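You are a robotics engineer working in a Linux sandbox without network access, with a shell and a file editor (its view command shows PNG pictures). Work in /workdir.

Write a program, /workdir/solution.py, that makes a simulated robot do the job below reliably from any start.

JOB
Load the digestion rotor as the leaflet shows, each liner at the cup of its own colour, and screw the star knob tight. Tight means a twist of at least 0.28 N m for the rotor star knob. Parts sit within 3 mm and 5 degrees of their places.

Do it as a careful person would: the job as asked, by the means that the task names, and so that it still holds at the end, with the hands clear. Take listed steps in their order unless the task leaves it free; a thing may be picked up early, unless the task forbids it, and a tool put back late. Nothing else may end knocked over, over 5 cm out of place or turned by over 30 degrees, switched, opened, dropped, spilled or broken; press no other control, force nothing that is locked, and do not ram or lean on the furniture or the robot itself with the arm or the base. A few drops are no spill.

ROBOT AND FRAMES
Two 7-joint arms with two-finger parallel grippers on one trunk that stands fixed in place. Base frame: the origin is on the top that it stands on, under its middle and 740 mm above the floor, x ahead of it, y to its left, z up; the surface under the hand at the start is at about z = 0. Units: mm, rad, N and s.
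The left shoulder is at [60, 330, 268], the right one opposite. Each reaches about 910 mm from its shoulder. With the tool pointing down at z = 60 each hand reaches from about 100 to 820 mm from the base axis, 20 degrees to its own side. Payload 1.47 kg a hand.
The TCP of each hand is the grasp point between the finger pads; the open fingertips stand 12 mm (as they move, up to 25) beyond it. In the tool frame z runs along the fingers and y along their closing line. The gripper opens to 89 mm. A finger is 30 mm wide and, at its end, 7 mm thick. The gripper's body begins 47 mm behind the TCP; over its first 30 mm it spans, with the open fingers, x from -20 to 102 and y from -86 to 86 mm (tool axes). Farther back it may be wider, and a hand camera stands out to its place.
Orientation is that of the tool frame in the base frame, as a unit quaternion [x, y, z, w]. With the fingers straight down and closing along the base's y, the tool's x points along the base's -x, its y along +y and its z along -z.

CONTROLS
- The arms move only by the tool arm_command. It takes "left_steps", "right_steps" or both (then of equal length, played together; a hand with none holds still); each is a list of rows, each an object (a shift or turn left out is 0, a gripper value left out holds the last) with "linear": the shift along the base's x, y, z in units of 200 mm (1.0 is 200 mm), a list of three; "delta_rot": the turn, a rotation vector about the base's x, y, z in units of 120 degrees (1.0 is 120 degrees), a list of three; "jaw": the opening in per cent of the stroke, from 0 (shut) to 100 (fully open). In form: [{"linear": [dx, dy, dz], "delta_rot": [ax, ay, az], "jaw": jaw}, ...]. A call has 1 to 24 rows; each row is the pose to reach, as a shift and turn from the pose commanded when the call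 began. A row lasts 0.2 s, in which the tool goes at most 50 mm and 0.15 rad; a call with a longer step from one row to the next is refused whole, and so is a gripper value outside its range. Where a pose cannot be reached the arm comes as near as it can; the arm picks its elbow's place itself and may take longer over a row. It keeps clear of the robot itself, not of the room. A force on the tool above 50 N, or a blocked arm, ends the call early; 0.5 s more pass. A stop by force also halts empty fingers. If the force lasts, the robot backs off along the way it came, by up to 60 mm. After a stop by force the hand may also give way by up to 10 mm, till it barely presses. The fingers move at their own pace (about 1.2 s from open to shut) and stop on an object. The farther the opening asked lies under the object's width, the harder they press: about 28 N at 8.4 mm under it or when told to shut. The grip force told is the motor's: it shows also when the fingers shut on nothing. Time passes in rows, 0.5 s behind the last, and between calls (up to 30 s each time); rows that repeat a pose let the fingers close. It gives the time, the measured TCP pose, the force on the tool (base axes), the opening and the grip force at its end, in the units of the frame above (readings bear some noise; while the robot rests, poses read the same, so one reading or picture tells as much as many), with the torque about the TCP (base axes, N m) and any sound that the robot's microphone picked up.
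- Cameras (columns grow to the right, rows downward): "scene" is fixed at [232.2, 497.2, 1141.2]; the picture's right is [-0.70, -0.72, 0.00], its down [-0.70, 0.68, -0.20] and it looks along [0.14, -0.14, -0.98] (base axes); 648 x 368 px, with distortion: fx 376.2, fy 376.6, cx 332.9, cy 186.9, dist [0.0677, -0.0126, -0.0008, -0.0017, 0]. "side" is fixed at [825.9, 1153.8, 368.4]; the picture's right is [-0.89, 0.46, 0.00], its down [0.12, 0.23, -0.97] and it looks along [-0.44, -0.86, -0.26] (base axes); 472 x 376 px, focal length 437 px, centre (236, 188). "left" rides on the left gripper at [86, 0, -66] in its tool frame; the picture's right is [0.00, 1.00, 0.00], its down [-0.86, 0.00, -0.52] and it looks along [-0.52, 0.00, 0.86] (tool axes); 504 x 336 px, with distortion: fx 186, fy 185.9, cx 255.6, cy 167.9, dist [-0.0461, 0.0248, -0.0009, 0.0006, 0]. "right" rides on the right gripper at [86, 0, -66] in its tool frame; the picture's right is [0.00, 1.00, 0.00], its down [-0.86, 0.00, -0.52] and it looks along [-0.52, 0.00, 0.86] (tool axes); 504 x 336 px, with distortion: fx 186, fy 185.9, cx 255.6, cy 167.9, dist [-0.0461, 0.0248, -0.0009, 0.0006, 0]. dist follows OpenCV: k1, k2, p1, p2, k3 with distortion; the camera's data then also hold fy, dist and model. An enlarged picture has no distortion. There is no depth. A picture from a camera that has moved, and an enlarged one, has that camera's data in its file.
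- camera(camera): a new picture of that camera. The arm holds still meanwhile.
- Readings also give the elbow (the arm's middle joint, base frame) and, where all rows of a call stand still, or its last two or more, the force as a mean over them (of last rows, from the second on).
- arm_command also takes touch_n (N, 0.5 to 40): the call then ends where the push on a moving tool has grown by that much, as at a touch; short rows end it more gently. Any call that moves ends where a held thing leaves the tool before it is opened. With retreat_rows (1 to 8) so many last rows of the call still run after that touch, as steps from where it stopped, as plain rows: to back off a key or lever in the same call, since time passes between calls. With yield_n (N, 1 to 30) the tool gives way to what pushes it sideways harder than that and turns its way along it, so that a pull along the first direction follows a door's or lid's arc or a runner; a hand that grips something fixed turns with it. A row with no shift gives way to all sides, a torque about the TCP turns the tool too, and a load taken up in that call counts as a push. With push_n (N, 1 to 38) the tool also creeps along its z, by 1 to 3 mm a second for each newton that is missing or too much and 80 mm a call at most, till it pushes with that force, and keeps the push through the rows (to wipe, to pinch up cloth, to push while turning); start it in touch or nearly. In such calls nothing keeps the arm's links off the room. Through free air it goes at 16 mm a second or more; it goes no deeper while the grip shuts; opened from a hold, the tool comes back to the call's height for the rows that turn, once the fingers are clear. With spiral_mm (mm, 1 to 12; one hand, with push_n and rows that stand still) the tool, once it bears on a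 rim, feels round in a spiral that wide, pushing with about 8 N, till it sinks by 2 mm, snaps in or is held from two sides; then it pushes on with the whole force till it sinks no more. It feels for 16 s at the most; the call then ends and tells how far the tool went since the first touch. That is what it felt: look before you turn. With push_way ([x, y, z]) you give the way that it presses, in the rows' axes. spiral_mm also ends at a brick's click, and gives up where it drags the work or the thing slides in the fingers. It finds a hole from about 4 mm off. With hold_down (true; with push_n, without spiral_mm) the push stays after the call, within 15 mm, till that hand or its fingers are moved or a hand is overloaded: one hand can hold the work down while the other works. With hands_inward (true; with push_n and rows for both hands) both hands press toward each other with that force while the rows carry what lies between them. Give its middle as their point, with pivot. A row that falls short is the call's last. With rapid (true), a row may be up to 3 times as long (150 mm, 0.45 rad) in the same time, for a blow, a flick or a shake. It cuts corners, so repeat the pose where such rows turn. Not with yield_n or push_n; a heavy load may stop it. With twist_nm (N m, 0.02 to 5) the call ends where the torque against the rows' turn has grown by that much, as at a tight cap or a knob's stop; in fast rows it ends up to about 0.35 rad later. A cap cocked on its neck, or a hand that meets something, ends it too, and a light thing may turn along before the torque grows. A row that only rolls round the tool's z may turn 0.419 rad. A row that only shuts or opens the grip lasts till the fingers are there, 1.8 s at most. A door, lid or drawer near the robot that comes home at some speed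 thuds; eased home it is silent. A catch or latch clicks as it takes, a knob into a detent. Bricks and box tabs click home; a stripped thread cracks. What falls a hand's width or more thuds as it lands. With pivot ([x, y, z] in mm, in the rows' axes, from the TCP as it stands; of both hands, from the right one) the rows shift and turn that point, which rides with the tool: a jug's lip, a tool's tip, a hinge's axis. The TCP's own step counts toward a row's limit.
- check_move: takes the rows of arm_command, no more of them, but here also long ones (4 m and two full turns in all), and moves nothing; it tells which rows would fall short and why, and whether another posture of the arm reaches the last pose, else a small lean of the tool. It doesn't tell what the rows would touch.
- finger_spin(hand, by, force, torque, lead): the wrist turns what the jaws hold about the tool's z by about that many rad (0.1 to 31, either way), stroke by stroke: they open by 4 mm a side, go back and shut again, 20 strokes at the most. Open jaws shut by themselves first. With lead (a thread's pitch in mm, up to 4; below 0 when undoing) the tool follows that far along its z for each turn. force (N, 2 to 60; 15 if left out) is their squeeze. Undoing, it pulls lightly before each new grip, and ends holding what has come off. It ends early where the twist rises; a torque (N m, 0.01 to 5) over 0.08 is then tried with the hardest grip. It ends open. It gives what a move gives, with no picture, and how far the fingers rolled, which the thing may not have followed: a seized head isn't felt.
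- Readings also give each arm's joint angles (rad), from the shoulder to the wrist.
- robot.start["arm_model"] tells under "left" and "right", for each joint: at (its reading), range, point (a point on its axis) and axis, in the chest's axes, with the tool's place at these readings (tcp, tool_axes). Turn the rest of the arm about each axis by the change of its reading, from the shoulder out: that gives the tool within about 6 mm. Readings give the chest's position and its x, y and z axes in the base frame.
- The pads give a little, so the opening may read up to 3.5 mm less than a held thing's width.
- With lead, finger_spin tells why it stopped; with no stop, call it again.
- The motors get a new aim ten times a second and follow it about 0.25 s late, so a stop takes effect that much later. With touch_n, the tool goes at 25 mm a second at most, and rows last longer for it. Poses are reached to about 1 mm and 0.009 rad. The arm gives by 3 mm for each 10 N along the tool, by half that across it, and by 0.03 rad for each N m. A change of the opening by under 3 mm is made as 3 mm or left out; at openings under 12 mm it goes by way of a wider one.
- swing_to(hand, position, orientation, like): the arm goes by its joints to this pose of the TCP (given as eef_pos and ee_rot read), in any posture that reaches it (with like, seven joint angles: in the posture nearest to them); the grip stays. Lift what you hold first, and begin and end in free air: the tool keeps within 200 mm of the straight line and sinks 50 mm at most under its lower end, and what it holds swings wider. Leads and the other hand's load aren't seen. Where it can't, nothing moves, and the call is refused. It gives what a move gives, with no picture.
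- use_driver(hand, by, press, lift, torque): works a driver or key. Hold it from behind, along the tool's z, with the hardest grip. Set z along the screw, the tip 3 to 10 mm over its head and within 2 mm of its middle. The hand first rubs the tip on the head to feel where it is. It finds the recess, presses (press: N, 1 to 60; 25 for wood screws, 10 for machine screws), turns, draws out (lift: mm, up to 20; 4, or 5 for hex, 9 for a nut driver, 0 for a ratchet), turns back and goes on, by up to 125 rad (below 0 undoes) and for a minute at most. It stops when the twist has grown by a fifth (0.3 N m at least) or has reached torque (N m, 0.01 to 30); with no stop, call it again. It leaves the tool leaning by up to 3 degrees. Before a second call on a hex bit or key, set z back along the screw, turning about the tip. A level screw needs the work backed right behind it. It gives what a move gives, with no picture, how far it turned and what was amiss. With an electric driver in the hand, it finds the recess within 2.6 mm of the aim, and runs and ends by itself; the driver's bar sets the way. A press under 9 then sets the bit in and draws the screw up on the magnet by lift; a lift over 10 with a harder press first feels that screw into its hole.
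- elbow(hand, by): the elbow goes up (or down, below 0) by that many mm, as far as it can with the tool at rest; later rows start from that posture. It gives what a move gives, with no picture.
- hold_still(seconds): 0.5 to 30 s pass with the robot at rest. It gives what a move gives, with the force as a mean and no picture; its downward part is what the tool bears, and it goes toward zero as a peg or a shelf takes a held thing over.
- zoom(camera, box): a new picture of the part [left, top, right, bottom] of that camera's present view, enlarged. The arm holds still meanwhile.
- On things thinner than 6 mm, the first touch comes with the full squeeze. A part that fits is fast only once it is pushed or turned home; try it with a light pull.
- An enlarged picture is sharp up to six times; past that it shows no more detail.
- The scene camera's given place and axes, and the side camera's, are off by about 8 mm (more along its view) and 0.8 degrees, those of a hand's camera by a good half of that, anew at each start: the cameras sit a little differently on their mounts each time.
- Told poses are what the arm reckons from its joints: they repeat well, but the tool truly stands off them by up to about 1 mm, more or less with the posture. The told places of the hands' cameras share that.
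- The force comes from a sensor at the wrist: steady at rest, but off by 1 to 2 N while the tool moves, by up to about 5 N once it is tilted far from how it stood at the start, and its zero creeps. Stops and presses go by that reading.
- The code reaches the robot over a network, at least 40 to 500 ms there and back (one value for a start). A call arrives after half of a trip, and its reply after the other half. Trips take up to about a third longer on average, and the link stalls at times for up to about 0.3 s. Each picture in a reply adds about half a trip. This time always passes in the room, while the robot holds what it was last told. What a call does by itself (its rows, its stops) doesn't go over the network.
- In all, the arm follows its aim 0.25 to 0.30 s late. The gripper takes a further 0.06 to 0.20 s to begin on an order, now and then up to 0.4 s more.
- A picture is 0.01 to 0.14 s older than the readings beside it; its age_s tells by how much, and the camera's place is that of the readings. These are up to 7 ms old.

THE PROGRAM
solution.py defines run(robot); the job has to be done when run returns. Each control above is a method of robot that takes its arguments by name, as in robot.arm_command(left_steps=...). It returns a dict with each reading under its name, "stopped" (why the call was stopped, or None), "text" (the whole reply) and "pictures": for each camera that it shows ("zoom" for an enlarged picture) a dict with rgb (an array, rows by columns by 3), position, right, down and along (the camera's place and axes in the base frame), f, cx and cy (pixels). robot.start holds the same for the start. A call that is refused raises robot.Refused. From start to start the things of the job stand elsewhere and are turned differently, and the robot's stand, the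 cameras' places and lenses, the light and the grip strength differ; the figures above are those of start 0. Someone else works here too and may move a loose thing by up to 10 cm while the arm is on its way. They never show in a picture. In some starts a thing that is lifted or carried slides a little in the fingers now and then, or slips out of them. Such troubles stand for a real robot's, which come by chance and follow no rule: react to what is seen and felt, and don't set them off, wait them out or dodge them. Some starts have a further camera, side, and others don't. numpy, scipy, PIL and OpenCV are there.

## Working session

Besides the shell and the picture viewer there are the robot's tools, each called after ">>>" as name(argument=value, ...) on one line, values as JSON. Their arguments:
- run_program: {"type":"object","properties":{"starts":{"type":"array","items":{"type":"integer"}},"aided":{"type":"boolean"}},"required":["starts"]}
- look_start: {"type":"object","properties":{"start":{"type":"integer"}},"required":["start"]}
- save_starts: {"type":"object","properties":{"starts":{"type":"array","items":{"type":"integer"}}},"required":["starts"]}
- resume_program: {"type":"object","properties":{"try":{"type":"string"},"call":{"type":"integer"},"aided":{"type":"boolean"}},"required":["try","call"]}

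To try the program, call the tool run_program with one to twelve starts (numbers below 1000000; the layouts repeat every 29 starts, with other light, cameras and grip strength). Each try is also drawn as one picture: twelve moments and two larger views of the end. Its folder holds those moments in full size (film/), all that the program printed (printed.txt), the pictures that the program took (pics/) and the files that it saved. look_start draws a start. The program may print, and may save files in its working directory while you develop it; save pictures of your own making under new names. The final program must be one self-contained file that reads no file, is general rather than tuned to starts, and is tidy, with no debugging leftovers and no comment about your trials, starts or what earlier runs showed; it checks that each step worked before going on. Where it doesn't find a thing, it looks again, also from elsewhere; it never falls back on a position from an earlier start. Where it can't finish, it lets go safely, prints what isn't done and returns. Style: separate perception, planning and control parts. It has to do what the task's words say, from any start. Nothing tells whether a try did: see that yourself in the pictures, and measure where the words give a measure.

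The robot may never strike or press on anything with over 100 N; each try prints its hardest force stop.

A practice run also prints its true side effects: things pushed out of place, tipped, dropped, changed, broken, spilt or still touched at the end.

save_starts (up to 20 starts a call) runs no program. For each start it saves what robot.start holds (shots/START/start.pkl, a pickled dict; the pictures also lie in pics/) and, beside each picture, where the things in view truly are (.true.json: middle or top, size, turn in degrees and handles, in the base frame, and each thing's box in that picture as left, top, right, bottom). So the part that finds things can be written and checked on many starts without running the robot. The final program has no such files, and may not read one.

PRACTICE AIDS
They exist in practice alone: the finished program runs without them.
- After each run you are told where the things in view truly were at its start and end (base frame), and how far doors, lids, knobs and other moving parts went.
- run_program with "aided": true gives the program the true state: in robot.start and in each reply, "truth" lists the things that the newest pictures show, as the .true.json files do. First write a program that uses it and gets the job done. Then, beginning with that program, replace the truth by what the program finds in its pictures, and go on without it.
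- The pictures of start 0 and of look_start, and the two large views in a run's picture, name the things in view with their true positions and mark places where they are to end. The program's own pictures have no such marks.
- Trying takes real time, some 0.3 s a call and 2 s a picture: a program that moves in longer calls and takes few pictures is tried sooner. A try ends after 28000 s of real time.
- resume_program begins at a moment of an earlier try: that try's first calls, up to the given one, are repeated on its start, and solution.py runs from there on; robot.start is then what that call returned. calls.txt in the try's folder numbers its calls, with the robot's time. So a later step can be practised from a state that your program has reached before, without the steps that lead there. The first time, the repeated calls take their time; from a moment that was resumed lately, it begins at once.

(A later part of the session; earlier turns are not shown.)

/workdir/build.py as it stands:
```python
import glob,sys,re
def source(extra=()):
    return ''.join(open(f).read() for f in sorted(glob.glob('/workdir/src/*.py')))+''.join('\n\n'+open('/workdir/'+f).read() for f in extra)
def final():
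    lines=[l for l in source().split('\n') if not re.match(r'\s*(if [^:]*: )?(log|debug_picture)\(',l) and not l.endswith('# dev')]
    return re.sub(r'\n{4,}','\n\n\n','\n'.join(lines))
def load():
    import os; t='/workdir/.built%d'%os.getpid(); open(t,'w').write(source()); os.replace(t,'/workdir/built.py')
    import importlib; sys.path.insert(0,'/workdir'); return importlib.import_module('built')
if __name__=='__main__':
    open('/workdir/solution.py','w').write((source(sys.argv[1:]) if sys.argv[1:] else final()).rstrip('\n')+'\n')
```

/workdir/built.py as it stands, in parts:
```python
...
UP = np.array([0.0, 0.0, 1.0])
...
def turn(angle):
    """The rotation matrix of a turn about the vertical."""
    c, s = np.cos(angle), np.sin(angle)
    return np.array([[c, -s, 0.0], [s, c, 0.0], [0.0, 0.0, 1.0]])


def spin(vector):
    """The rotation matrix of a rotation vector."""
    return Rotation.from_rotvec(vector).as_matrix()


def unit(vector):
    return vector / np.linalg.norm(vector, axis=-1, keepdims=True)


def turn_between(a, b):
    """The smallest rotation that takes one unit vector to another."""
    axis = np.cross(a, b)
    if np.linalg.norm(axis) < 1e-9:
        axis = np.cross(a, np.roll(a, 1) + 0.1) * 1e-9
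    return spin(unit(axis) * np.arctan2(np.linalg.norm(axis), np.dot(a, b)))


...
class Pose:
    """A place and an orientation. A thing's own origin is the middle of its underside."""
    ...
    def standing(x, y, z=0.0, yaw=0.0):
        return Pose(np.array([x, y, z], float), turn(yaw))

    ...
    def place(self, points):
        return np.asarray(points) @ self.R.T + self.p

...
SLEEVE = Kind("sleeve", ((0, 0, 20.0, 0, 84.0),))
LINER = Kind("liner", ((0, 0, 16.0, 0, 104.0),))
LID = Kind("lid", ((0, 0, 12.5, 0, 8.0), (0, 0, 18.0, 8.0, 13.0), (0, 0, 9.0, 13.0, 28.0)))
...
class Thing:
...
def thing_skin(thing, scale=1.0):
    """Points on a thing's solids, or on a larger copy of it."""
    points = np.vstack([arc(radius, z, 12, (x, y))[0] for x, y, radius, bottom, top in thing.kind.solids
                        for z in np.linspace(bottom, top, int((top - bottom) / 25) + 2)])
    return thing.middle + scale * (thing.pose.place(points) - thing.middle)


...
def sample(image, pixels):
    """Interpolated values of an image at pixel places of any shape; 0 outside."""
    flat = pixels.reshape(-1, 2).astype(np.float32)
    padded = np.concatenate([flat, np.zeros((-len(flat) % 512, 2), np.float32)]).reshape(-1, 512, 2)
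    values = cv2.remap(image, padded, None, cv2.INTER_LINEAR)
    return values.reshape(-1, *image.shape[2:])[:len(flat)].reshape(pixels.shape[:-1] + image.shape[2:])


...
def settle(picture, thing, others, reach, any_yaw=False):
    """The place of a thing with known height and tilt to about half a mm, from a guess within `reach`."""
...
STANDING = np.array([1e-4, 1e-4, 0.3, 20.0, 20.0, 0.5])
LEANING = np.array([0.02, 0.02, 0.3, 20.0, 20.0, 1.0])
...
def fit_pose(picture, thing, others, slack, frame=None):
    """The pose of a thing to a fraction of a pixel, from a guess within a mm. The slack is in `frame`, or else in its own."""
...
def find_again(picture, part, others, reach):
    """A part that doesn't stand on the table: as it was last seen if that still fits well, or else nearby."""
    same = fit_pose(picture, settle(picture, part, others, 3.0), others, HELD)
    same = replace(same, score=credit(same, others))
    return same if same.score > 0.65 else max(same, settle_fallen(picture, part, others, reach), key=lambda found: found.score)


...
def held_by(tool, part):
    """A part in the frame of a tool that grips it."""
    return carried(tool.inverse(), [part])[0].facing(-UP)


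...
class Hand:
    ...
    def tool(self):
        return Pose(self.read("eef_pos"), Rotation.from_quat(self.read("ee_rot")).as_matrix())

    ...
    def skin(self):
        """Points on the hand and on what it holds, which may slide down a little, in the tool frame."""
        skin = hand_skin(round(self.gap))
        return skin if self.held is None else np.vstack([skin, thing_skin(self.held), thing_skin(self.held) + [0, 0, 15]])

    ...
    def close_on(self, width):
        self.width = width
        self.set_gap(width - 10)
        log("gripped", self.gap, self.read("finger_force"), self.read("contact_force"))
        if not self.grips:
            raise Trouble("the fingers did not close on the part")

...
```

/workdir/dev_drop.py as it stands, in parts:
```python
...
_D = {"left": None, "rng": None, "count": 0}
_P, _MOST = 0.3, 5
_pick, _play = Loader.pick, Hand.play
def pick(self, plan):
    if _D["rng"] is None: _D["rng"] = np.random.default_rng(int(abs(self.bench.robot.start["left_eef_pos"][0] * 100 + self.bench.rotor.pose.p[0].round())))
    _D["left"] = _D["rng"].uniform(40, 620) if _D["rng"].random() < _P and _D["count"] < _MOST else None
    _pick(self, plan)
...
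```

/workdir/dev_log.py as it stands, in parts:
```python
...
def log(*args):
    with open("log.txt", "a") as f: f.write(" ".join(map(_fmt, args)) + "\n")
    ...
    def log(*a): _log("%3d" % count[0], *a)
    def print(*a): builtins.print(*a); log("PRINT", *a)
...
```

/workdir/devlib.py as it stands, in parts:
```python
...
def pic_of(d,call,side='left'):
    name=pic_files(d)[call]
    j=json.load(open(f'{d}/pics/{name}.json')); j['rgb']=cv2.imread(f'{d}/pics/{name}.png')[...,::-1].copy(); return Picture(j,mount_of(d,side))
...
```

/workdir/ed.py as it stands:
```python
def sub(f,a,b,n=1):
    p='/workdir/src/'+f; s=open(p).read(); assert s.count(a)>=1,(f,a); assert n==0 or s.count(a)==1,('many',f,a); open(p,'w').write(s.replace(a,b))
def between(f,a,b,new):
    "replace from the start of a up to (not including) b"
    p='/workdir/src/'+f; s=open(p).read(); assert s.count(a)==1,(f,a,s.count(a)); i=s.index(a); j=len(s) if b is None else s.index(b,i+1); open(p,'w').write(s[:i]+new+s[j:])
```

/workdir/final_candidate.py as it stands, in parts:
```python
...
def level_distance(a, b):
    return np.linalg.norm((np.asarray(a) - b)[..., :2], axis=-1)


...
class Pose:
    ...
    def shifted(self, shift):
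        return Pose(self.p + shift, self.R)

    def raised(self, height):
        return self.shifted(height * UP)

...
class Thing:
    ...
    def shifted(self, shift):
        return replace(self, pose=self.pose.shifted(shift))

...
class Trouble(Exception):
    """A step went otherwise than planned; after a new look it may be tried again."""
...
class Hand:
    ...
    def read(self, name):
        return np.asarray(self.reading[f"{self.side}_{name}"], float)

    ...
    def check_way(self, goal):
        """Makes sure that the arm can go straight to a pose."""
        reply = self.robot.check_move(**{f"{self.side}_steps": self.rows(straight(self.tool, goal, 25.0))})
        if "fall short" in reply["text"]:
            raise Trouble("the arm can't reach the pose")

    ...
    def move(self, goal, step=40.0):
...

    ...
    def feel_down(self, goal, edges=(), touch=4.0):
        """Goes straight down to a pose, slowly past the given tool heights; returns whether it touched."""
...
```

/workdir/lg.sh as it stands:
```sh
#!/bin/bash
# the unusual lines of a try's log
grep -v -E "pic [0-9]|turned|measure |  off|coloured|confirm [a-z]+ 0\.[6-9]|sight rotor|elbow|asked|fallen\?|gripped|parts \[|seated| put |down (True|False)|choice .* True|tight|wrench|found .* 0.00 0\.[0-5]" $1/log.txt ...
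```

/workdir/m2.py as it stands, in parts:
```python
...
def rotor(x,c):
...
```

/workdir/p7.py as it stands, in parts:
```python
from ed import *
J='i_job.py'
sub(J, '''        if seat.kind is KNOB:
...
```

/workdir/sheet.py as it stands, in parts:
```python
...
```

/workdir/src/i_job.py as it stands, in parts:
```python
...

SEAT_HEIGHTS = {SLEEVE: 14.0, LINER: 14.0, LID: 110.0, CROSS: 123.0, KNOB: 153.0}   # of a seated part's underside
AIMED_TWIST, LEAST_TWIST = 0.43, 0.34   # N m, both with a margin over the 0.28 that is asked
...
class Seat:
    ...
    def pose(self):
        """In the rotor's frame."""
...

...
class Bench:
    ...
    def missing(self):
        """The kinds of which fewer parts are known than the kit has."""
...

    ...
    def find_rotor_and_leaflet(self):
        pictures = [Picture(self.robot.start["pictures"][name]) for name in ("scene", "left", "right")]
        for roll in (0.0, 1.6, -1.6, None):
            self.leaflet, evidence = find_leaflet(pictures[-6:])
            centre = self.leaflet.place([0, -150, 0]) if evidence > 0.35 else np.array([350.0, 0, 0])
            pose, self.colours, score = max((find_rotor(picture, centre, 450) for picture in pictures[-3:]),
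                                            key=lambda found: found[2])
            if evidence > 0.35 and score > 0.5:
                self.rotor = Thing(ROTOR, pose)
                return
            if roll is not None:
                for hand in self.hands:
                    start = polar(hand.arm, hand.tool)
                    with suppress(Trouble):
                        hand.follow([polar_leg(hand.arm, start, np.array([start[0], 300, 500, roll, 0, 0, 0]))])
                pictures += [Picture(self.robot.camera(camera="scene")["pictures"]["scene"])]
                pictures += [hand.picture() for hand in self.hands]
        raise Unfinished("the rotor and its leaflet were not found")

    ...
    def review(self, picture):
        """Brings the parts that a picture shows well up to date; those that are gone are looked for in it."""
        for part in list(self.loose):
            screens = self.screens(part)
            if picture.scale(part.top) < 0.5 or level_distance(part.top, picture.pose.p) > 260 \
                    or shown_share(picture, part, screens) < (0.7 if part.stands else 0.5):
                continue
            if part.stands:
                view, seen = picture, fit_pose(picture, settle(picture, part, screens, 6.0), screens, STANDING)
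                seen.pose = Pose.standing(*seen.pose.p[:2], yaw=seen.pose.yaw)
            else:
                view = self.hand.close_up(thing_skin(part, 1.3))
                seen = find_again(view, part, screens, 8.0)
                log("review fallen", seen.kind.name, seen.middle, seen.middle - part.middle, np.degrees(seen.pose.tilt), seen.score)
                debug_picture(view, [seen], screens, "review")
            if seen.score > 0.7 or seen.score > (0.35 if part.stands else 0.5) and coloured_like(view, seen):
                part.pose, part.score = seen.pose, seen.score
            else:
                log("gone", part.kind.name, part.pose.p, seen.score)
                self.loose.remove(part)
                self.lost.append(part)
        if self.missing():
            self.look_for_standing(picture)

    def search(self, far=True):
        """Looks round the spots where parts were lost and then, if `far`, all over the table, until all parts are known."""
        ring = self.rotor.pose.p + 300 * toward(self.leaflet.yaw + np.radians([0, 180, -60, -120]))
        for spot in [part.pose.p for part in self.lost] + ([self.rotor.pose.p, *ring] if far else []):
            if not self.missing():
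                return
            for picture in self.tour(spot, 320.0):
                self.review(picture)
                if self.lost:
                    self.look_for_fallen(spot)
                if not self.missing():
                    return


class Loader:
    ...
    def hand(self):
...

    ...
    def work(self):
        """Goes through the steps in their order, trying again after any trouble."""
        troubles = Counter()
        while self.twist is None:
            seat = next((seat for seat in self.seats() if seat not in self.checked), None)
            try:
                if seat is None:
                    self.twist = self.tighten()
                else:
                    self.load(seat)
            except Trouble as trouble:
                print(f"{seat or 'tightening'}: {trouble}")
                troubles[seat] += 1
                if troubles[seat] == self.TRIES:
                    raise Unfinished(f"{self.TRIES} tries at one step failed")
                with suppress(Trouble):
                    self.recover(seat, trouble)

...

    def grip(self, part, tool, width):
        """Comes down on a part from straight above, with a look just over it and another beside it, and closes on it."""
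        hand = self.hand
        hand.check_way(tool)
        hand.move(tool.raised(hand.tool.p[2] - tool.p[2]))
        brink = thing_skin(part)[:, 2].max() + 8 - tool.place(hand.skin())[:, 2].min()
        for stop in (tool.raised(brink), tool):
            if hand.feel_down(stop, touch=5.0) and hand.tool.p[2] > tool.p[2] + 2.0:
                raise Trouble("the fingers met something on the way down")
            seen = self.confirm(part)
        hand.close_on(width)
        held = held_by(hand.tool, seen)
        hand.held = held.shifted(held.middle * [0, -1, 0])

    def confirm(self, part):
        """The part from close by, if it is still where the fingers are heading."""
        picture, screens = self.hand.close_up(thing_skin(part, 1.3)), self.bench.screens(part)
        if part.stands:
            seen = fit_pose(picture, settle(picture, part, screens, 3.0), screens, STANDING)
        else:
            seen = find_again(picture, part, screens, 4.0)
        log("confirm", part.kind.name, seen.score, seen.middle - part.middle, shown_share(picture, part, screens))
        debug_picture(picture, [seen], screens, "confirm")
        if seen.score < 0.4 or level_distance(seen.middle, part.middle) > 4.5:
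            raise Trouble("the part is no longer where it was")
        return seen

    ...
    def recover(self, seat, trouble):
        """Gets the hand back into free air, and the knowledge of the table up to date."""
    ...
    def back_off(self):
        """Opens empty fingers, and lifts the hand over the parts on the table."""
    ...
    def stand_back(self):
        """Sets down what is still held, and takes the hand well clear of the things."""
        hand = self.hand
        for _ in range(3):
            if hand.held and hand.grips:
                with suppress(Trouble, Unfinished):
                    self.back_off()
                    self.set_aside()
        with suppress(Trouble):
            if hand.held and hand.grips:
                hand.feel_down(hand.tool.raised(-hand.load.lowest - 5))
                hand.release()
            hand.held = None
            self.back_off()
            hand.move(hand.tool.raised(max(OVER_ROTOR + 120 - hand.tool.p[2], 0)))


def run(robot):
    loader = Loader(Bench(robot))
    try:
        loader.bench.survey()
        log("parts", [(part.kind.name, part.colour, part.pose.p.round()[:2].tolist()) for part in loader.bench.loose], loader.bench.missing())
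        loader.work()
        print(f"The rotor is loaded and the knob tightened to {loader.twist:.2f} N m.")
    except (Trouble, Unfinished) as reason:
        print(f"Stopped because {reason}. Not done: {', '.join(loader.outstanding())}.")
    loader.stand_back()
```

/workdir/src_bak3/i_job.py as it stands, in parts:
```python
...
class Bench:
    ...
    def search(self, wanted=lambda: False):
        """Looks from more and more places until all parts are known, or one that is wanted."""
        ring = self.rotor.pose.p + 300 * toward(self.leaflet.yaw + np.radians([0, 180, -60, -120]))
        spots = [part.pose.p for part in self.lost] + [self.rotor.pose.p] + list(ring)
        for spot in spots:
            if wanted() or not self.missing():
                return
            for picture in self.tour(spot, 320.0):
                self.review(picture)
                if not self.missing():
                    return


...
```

```bash
cd /workdir; grep -A3 "\] stopped.*held thing left" runs/*/log.txt | grep -E "lost at" | cut -c1-140; echo; ./lg.sh runs/030_start62 | tail -20; tail -12 runs/030_start62/log.txt; echo; ./lg.sh runs/030_start64 260 | tail -60
```

```text
runs/015_start18/log.txt-159 lost at [271.2 101.9 261.8] 21.70
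runs/015_start26/log.txt-183 lost at [350.4  98.1 275.8] 21.60
runs/015_start6/log.txt- 54 lost at [357.  357.7 253.3] 30.00
runs/015_start6/log.txt-182 lost at [400.5  52.7 232.2] 22.00
runs/019_start18/log.txt-123 lost at [382.2 193.1 250. ] 30.10
runs/019_start6/log.txt-109 lost at [176.  194.4 142.5] 30.00
runs/021_start18/log.txt-615 lost at [307.58 -79.25 182.7 ] 8.80
runs/021_start18/log.txt-906 lost at [215.93  73.73 182.21] 26.20
runs/021_start18/log.txt-936 lost at [476.36 426.69 119.3 ] 37.40
runs/022_start13/log.txt-111 lost at [314.65 147.2  164.7 ] 30.00
runs/024_start14/log.txt-155 lost at [ 410.26 -234.75   66.21] 29.40
runs/025_start14/log.txt-359 lost at [ 632.38 -292.89  113.  ] 8.10
runs/026_start14/log.txt-195 lost at [ 469.74 -327.65  106.81] 22.00
runs/029_start39/log.txt- 65 lost at [220.94 -74.73  54.61] 30.00

 12 calibration left [ 2.63 -2.03 -1.24] [-0.34  0.3   6.54] 0.17 [0.92 0.93 0.93 0.92]
118 PRINT INDUCED DROP of sleeve [279. 218.  71.]
119 PRINT sleeve at the blue cup: a move was stopped: the held thing left the tool
119 lost at [279.2  218.28  71.25] 30.50
115 put sleeve at the blue cup 16.12 [ -0.47 247.86  80.87  -0.2   -0.     0.17   0.  ]
117 held 0.84 shift [-0.06  0.46 -0.12] turn [ 0.14 -0.03 -0.  ] gap 39.10
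117    pic 17
117 measure rotor 0.85 shift [ 0.14  0.94 -0.02] top [ 0.14  0.94 -0.02] tilt 0.00
117    pic 18
118 PRINT INDUCED DROP of sleeve [279. 218.  71.]
119 PRINT sleeve at the blue cup: a move was stopped: the held thing left the tool
119 lost at [279.2  218.28  71.25] 30.50
123 measure sleeve 0.94 shift [ 0.11  0.92 -0.76] top [ 0.08  0.86 -0.76] tilt 0.09
123    pic 19
123   coloured True
123   seated sleeve at the green cup [-0.5   0.26 -0.41] 0.09

124 lost at [335.69 266.04 222.11] 29.90
129 gone lid [162.75 227.86   0.  ] 0.10
131 found sleeve [162.33 269.4   20.  ] 90.00 0.79 None True True
132 found lid [142.74 320.77  15.57] 117.06 0.16 None True True
133 found lid [147.37 327.83  16.55] 153.32 0.15 None True True
134 found lid [382.59 110.81  16.23] 160.10 0.16 None False True
135 found lid [466.01 148.1   16.63] 149.48 0.16 None True True
136 found lid [201.02 557.38  18.43] 30.79 0.57 None False False
137 found lid [199.15 558.48  16.29] 135.46 0.52 None False False
138 found lid [352.3  298.06 137.72] 72.80 0.37 None False True
139 found lid [456.71 220.85 136.66] 20.78 0.39 None False True
142 found lid [101.5  185.84  13.97] 0.00 0.92 None True True
145 choice left -8.62 False
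150 review fallen sleeve [161.67 269.12  19.25] [-0.65 -0.28 -0.75] 90.66 0.82
150 pick sleeve None [141.66 232.2   19.73] moved [-0.65 -0.28 -0.75] 0.82 [ -0.25 121.88  33.47   1.33  -0.     0.79  -0.  ]
151 PRINT sleeve at the yellow cup: the arm can't reach the pose
154 review fallen sleeve [161.68 269.18  19.27] [0.   0.07 0.03] 90.52 0.79
154 choice left -13.95 False
160 review fallen sleeve [163.32 270.72  18.98] [ 1.64  1.54 -0.29] 90.34 0.90
160 pick sleeve None [143.32 233.79  19.23] moved [ 1.64  1.54 -0.29] 0.90 [ -0.87 127.98  39.75  -1.19   0.     0.79  -0.  ]
166 PRINT sleeve at the yellow cup: the part is no longer where it was
170 review fallen sleeve [163.08 270.9   19.06] [-0.24  0.17  0.08] 90.35 0.90
170 choice left -18.54 False
176 review fallen sleeve [161.63 268.95  19.33] [-1.45 -1.94  0.27] 90.50 0.81
176 pick sleeve None [141.59 232.04  19.7 ] moved [-1.45 -1.94  0.27] 0.81 [ -0.26 121.89  33.63   1.33   0.     0.79  -0.  ]
177 check left hand would fall short: row 4, 5, 6 (row 4: the arm would meet the robot's body; short by 24.0 mm and 0.0 rad; no clear posture reaches the last pose from here)
177 PRINT sleeve at the yellow cup: the arm can't reach the pose
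180 review fallen sleeve [161.56 268.82  19.25] [-0.07 -0.13 -0.08] 90.61 0.82
180 choice left -20.53 False
186 review fallen sleeve [163.23 270.89  19.21] [ 1.67  2.07 -0.04] 90.35 0.91
186 pick sleeve None [143.22 233.96  19.47] moved [ 1.67  2.07 -0.04] 0.91 [ -0.87 127.79  39.99  -1.19   0.     0.79  -0.  ]
192 PRINT sleeve at the yellow cup: the part is no longer where it was
196 review fallen sleeve [163.21 270.98  19.18] [-0.01  0.08 -0.04] 90.29 0.90
196 choice left -26.92 False
202 review fallen sleeve [161.56 268.93  19.1 ] [-1.65 -2.04 -0.08] 90.59 0.84
202 pick sleeve None [141.55 232.    19.53] moved [-1.65 -2.04 -0.08] 0.84 [ -0.26 121.8   33.36   1.33  -0.     0.79   0.  ]
203 check left hand would fall short: row 4, 5, 6 (row 4: the arm would meet the robot's body; short by 24.0 mm and 0.0 rad; no clear posture reaches the last pose from here)
203 PRINT sleeve at the yellow cup: the arm can't reach the pose
206 review fallen sleeve [161.69 269.05  19.26] [0.13 0.12 0.16] 90.55 0.82
206 choice left -29.68 False
212 review fallen sleeve [163.17 270.9   18.89] [ 1.49  1.85 -0.37] 90.35 0.90
212 pick sleeve None [143.18 233.96  19.14] moved [ 1.49  1.85 -0.37] 0.90 [ -0.87 127.76  39.66  -1.19   0.     0.79  -0.  ]
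218 PRINT sleeve at the yellow cup: the part is no longer where it was
222 review fallen sleeve [163.08 270.95  19.42] [-0.09  0.05  0.53] 90.33 0.91
222 choice left -34.58 False
228 review fallen sleeve [161.61 268.94  19.29] [-1.48 -2.01 -0.13] 90.73 0.82
228 pick sleeve None [141.56 232.04  19.83] moved [-1.48 -2.01 -0.13] 0.82 [ -0.26 121.88  33.47   1.33  -0.     0.79   0.  ]
229 check left hand would fall short: row 4, 5, 6 (row 4: the arm would meet the robot's body; short by 24.0 mm and 0.0 rad; no clear posture reaches the last pose from here)
229 PRINT sleeve at the yellow cup: the arm can't reach the pose
232 review fallen sleeve [161.62 268.94  19.32] [ 0.02 -0.01  0.03] 90.77 0.80
232 choice left -38.27 False
238 review fallen sleeve [163.31 271.02  19.13] [ 1.69  2.08 -0.2 ] 90.34 0.91
238 pick sleeve None [143.35 234.07  19.37] moved [ 1.69  2.08 -0.2 ] 0.91 [ -0.87 127.79  39.89  -1.19   0.     0.79  -0.  ]
244 PRINT sleeve at the yellow cup: the part is no longer where it was
248 review fallen sleeve [163.43 270.76  19.15] [ 0.12 -0.26  0.03] 90.31 0.90
248 choice left -43.87 False
254 review fallen sleeve [161.72 269.08  19.28] [-1.71 -1.68  0.12] 90.61 0.83
254 pick sleeve None [141.69 232.16  19.72] moved [-1.71 -1.68  0.12] 0.83 [ -0.25 121.95  33.52   1.33  -0.     0.79  -0.  ]
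255 check left hand would fall short: row 4, 5, 6 (row 4: the arm would meet the robot's body; short by 23.0 mm and 0.0 rad; no clear posture reaches the last pose from here)
255 PRINT sleeve at the yellow cup: the arm can't reach the pose
```

```bash
cd /workdir; grep -E "^(16[0-9]|18[6-9]|19[0-2]) " runs/030_start64/log.txt | cut -c1-200; grep -E "^ *(15[01])" runs/030_start64/log.txt | cut -c1-300; echo; ./lg.sh runs/030_start56 200 | grep -v "^ *[0-9]* found" | tail -30
```

```text
160 review fallen sleeve [163.32 270.72  18.98] [ 1.64  1.54 -0.29] 90.34 0.90
160    pic 39
160 pick sleeve None [143.32 233.79  19.23] moved [ 1.64  1.54 -0.29] 0.90 [ -0.87 127.98  39.75  -1.19   0.     0.79  -0.  ]
164 confirm sleeve 0.92 [-0.39  0.21  0.89] 1.00
164    pic 40
166 confirm sleeve 0.70 [8.05 4.7  4.79] 0.79
166    pic 41
166 PRINT sleeve at the yellow cup: the part is no longer where it was
186 review fallen sleeve [163.23 270.89  19.21] [ 1.67  2.07 -0.04] 90.35 0.91
186    pic 45
186 pick sleeve None [143.22 233.96  19.47] moved [ 1.67  2.07 -0.04] 0.91 [ -0.87 127.79  39.99  -1.19   0.     0.79  -0.  ]
190 confirm sleeve 0.92 [-0.24 -0.01  0.76] 1.00
190    pic 46
192 confirm sleeve 0.62 [18.54 18.85  4.97] 0.83
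192    pic 47
192 PRINT sleeve at the yellow cup: the part is no longer where it was
150 review fallen sleeve [161.67 269.12  19.25] [-0.65 -0.28 -0.75] 90.66 0.82
150    pic 37
150 pick sleeve None [141.66 232.2   19.73] moved [-0.65 -0.28 -0.75] 0.82 [ -0.25 121.88  33.47   1.33  -0.     0.79  -0.  ]
151 check left hand would fall short: row 4, 5, 6 (row 4: the arm would meet the robot's body; short by 20.0 mm and 0.0 rad; no clear posture reaches the last pose from here; it does with the tool turned by [-0.227, 0.122, 0.0] rad about the base axes)
151 PRINT sleeve at the yellow cup: the arm can't reach the pose

 15 calibration left [-0.08  1.4  -0.45] [ 3.91 -4.26 -9.  ] 0.18 [0.88 0.88 0.89 0.83]
115 pick sleeve None [585.2 252.    0. ] moved [-1.83  2.24  0.  ] 0.93 [ -0.15 532.08  66.08  -0.11  -0.     0.17   0.  ]
148 PRINT INDUCED DROP of liner [218. 225. 177.]
149 PRINT liner at the red cup: a move was stopped: the held thing left the tool
149 lost at [218.07 224.92 177.7 ] 22.10
160 choice left 1.40 False
164 review fallen liner [231.63   9.39  15.79] [-1.75  0.41 -0.21] 89.69 0.72
164 pick liner red [217.9   59.55  15.51] moved [-1.75  0.41 -0.21] 0.72 [ -1.09 383.95  36.92  -0.21  -0.     0.79   0.  ]
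170 confirm liner 0.53 [-6.66 20.48  5.03] 1.00
170 PRINT liner at the red cup: the part is no longer where it was
174 review fallen liner [231.44   9.26  15.73] [-0.19 -0.13 -0.06] 89.70 0.73
174 choice left -6.78 False
179 review fallen liner [231.5    9.05  16.19] [ 0.05 -0.21  0.46] 89.55 0.71
179 pick liner red [217.75  59.2   15.78] moved [ 0.05 -0.21  0.46] 0.71 [ -1.09 384.2   37.35  -0.21   0.     0.79  -0.  ]
189 set down liner [596.7  308.83   0.  ] 0.00 [ -0.08 530.94  72.51   1.28   0.03  -0.78   0.01]
195   down [0.3  0.68 0.74] [-0.7 -0.8  0.4] [ 0.34  0.48 -0.01  1.98 -0.99  0.98  2.25]
210 PRINT INDUCED DROP of liner [573. 296. 221.]
211 PRINT liner at the red cup: a move was stopped: the held thing left the tool
211 lost at [573.21 295.87 221.89] 22.10
```

```bash
cd /workdir; cd runs/030_start64; cp ../030_start56/$(grep -A1 "^170 confirm" ../030_start56/log.txt | awk '/pic/{printf "d%03d_confirm.jpg",$3}') /tmp/c56.jpg; python3 ../../sheet.py a 2 d040_confirm.jpg d041_confirm.jpg d047_confirm.jpg /tmp/c56.jpg
```

```text
(no output)
```

View /workdir/view/a.png

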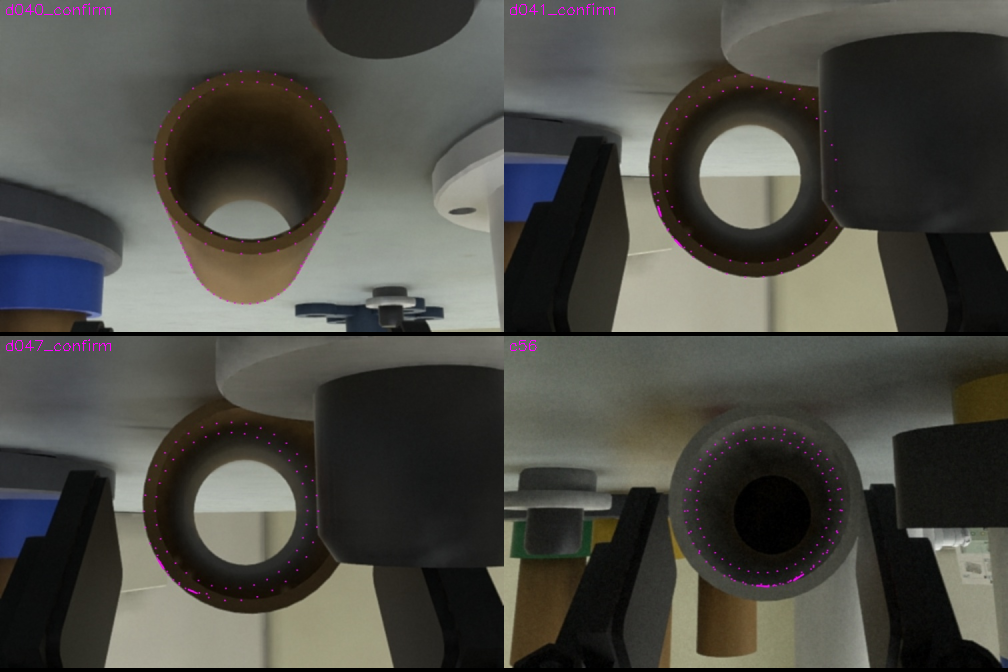

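```bash
cd /workdir; python3 - <<'E'
from ed import *
sub('b_perception.py',"np.zeros((-len(flat) % 512, 2), np.float32)","np.zeros((512 - len(flat) % 512, 2), np.float32)")
sub('i_job.py',"""        if part.stands:
            seen = fit_pose(picture, settle(picture, part, screens, 3.0), screens, STANDING)
        else:
            seen = find_again(picture, part, screens, 4.0)
        log("confirm\"""","""        seen = fit_pose(picture, settle(picture, part, screens, 3.0), screens, STANDING if part.stands else LEANING)
        if seen.score < 0.4 and not part.stands:
            seen = find_again(picture, part, screens, 4.0)
        log("confirm\"""")
sub('i_job.py',"""            seen = self.confirm(part)
        hand.close_on(width)
        held = held_by(hand.tool, seen)""","""            seen = self.confirm(seen)
        hand.close_on(width)
        held = held_by(hand.tool, seen)""")
sub('i_job.py',"""        brink = thing_skin(part)[:, 2].max() + 8 - tool.place(hand.skin())[:, 2].min()
""","""        brink, seen = thing_skin(part)[:, 2].max() + 8 - tool.place(hand.skin())[:, 2].min(), part
""")
E
sed -n 40,70p devlib.py; cat > t_conf.py <<'E'
from devlib import *
import built as S
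def lying(mid,az): 
    R=turn(az)@spin([0,np.pi/2,0]); return R,np.array(mid)-R[:,2]
for d,call,kind,base,mid in (('runs/030_start64',166,SLEEVE,[143.32,233.79,19.23],[163.32,270.72,18.98]),('runs/030_start64',192,SLEEVE,[143.22,233.96,19.47],[163.23,270.89,19.21]),('runs/030_start56',170,LINER,[217.9,59.55,15.51],[231.63,9.39,15.79])):
    base=np.array(base);mid=np.array(mid)
    part=Thing(kind,Pose(base,turn_between(UP,unit(mid-base))))
    others=[Thing(LID,Pose.standing(101.5,185.8))] if kind is SLEEVE else []
    for c in (call-2,call):
        pic=pic_of(d,c)
        seen=fit_pose(pic,settle(pic,part,others,3.0),others,LEANING)
        print(d,c,round(seen.score,2),seen.middle-part.middle, seen.top-part.top, seen.pose.p-part.pose.p)
        if c<call: part=seen
E
python3 t_conf.py
```

```text
    name=pic_files(d)[call]
    j=json.load(open(f'{d}/pics/{name}.json')); j['rgb']=cv2.imread(f'{d}/pics/{name}.png')[...,::-1].copy(); return Picture(j,mount_of(d,side))
CAM_IN_TOOL=None
def tool_of(pic,n=0,side='left'):
    s=start(n); t=Pose(np.array(s[side+'_eef_pos']),Rotation.from_quat(s[side+'_ee_rot']).as_matrix())
    return t.inverse()@Picture(s['pictures'][side]).told
runs/030_start64 164 0.92 [-0.34  0.32  0.86] [-0.37  0.33  1.05] [-0.3   0.3   0.67]
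runs/030_start64 166 0.64 [1.21 0.07 0.39] [ 2.29 -0.54  0.37] [0.12 0.67 0.42]
runs/030_start64 190 0.93 [-0.11  0.25  0.71] [-0.12  0.26  0.93] [-0.09  0.24  0.49]
runs/030_start64 192 0.69 [-0.44  1.17  0.11] [-1.16  1.56  0.06] [0.29 0.79 0.16]
runs/030_start56 168 0.77 [-1.56 -0.47  0.56] [-1.43 -0.44  0.1 ] [-1.69 -0.51  1.03]
runs/030_start56 170 0.46 [-4.67  4.81  0.26] [-2.56  5.45  0.16] [-6.79  4.18  0.37]
```

```bash
cd /workdir; python3 - <<'E'
from ed import *
between('i_job.py',"    def grip(self, part, tool, width):","    def confirm(self, part):",'''    def grip(self, part, tool, width):
        """Comes down on a part from straight above, with a look just over it (and beside it, if it stands), and closes on it."""
        hand = self.hand
        hand.check_way(tool)
        hand.move(tool.raised(hand.tool.p[2] - tool.p[2]))
        brink = thing_skin(part)[:, 2].max() + 8 - tool.place(hand.skin())[:, 2].min()
        for stop in (tool.raised(brink), tool):
            if hand.feel_down(stop, touch=5.0) and hand.tool.p[2] > tool.p[2] + 2.0:
                raise Trouble("the fingers met something on the way down")
            if stop is not tool or part.stands:
                seen = self.confirm(part)
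        hand.close_on(width)
        held = held_by(hand.tool, seen)
        hand.held = held.shifted(held.middle * [0, -1, 0])

''')
between('i_job.py',"        ring = self.rotor.pose.p + 300","            if not self.missing():\n                return\n            for picture",'''        spots = [part.pose.p for part in self.lost]
        if far:
            grid = self.leaflet.place([(across, back, 0) for across in (-560, -190, 190, 560) for back in (-380, -20)])
            spots += sorted([self.rotor.pose.p, *grid], key=lambda spot: level_distance(spot, self.rotor.pose.p))
        for spot in spots:
''')
sub('i_job.py',"""            except Trouble as trouble:
                print(f"{seat or 'tightening'}: {trouble}")""","""            except SETBACKS as trouble:
                log("TRACE", "" if isinstance(trouble, Trouble) else __import__("traceback").format_exc())
                print(f"{seat or 'tightening'}: {trouble}")""")
sub('i_job.py',"""                with suppress(Trouble):
                    self.recover(seat, trouble)""","""                with suppress(*SETBACKS):
                    self.recover(seat, trouble)""")
sub('i_job.py',"""SEAT_HEIGHTS = {""","""SETBACKS = Trouble, ValueError, cv2.error   # a fit that breaks down is tried again, too
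SEAT_HEIGHTS = {""")
sub('i_job.py',"    except (Trouble, Unfinished) as reason:\n        print(f\"Stopped","    except (Unfinished, *SETBACKS) as reason:\n        print(f\"Stopped")
sub('i_job.py',"                with suppress(Trouble, Unfinished):\n                    self.back_off()","                with suppress(Unfinished, *SETBACKS):\n                    self.back_off()")
E
sed -i 's/grep -v -E "pic \[0-9\]|/grep -v -E "TRACE $|pic [0-9]|/' lg.sh; grep -n "def search" -A18 src/i_job.py; grep -c "found" runs/030_start56/log.txt; awk '$1>211 && $2=="found"' runs/030_start56/log.txt | sort -k7 -n | awk '{print}' | cut -c1-120 | head -20
```

```text
328:    def search(self, far=True):
329-        """Looks round the spots where parts were lost and then, if `far`, all over the table, until all parts are known."""
330-        spots = [part.pose.p for part in self.lost]
331-        if far:
332-            grid = self.leaflet.place([(across, back, 0) for across in (-560, -190, 190, 560) for back in (-380, -20)])
333-            spots += sorted([self.rotor.pose.p, *grid], key=lambda spot: level_distance(spot, self.rotor.pose.p))
334-        for spot in spots:
335-            if not self.missing():
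336-                return
337-            for picture in self.tour(spot, 320.0):
338-                self.review(picture)
339-                if self.lost:
340-                    self.look_for_fallen(spot)
341-                if not self.missing():
342-                    return
343-
344-
345-class Loader:
346-    """The steps of the leaflet."""
79
214 found liner [354.33 296.31  51.99] 0.00 0.17 None False True
224 found liner [517.48 104.36  16.  ] 90.00 0.31 None False True
228 found liner [349.41 153.48  16.  ] 90.00 0.09 None False False
235 found liner [516.67 103.63  16.  ] 90.00 0.30 None False True
238 found liner [216.51 147.77  51.97] 0.00 0.21 None False True
246 found liner [447.22  21.9   16.  ] 90.00 0.25 None False True
254 found liner [123.65 133.97  51.97] 0.00 0.14 None True True
257 found liner [134.96 330.09  84.2 ] 74.90 0.12 None False True
258 found liner [403.28 155.52  16.  ] 90.00 0.15 None True True
270 found liner [330.55 260.32 111.9 ] 10.84 0.59 green False True
281 found liner [132.68 357.01  16.  ] 90.00 0.17 None True True
290 found liner [-77.25 -83.79  16.  ] 90.00 0.16 None False True
296 found liner [-164.9    78.38   16.  ] 90.00 0.07 None False True
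302 found liner [215.69  92.43  16.  ] 90.00 0.23 None False True
303 found liner [321.66  19.54  16.  ] 90.00 0.27 None True True
304 found liner [219.53  94.64  16.  ] 90.00 0.25 None False True
308 found liner [-74.29 -23.74  52.01] 0.00 0.29 None False True
309 found liner [294.34  24.15  52.  ] 0.00 0.26 None False True
323 found liner [334.73  41.97  51.99] 0.00 0.39 None False True
333 found liner [219.9  349.88  16.  ] 90.00 0.12 None False True
```

```bash
cd /workdir; python3 - <<'E'
s=open('dev_drop.py').read()
s=s.replace("_P, _MOST = 0.3, 5","_P, _MOST = dict(sleeve=0.12, liner=0.15, lid=0.35, cross=0.45, knob=0.55), 5").replace("< _P and","< _P[plan.part.kind.name] and")
open('dev_drop.py','w').write(s)
E
python3 build.py dev_log.py dev_drop.py
```

```text
(no output)
```

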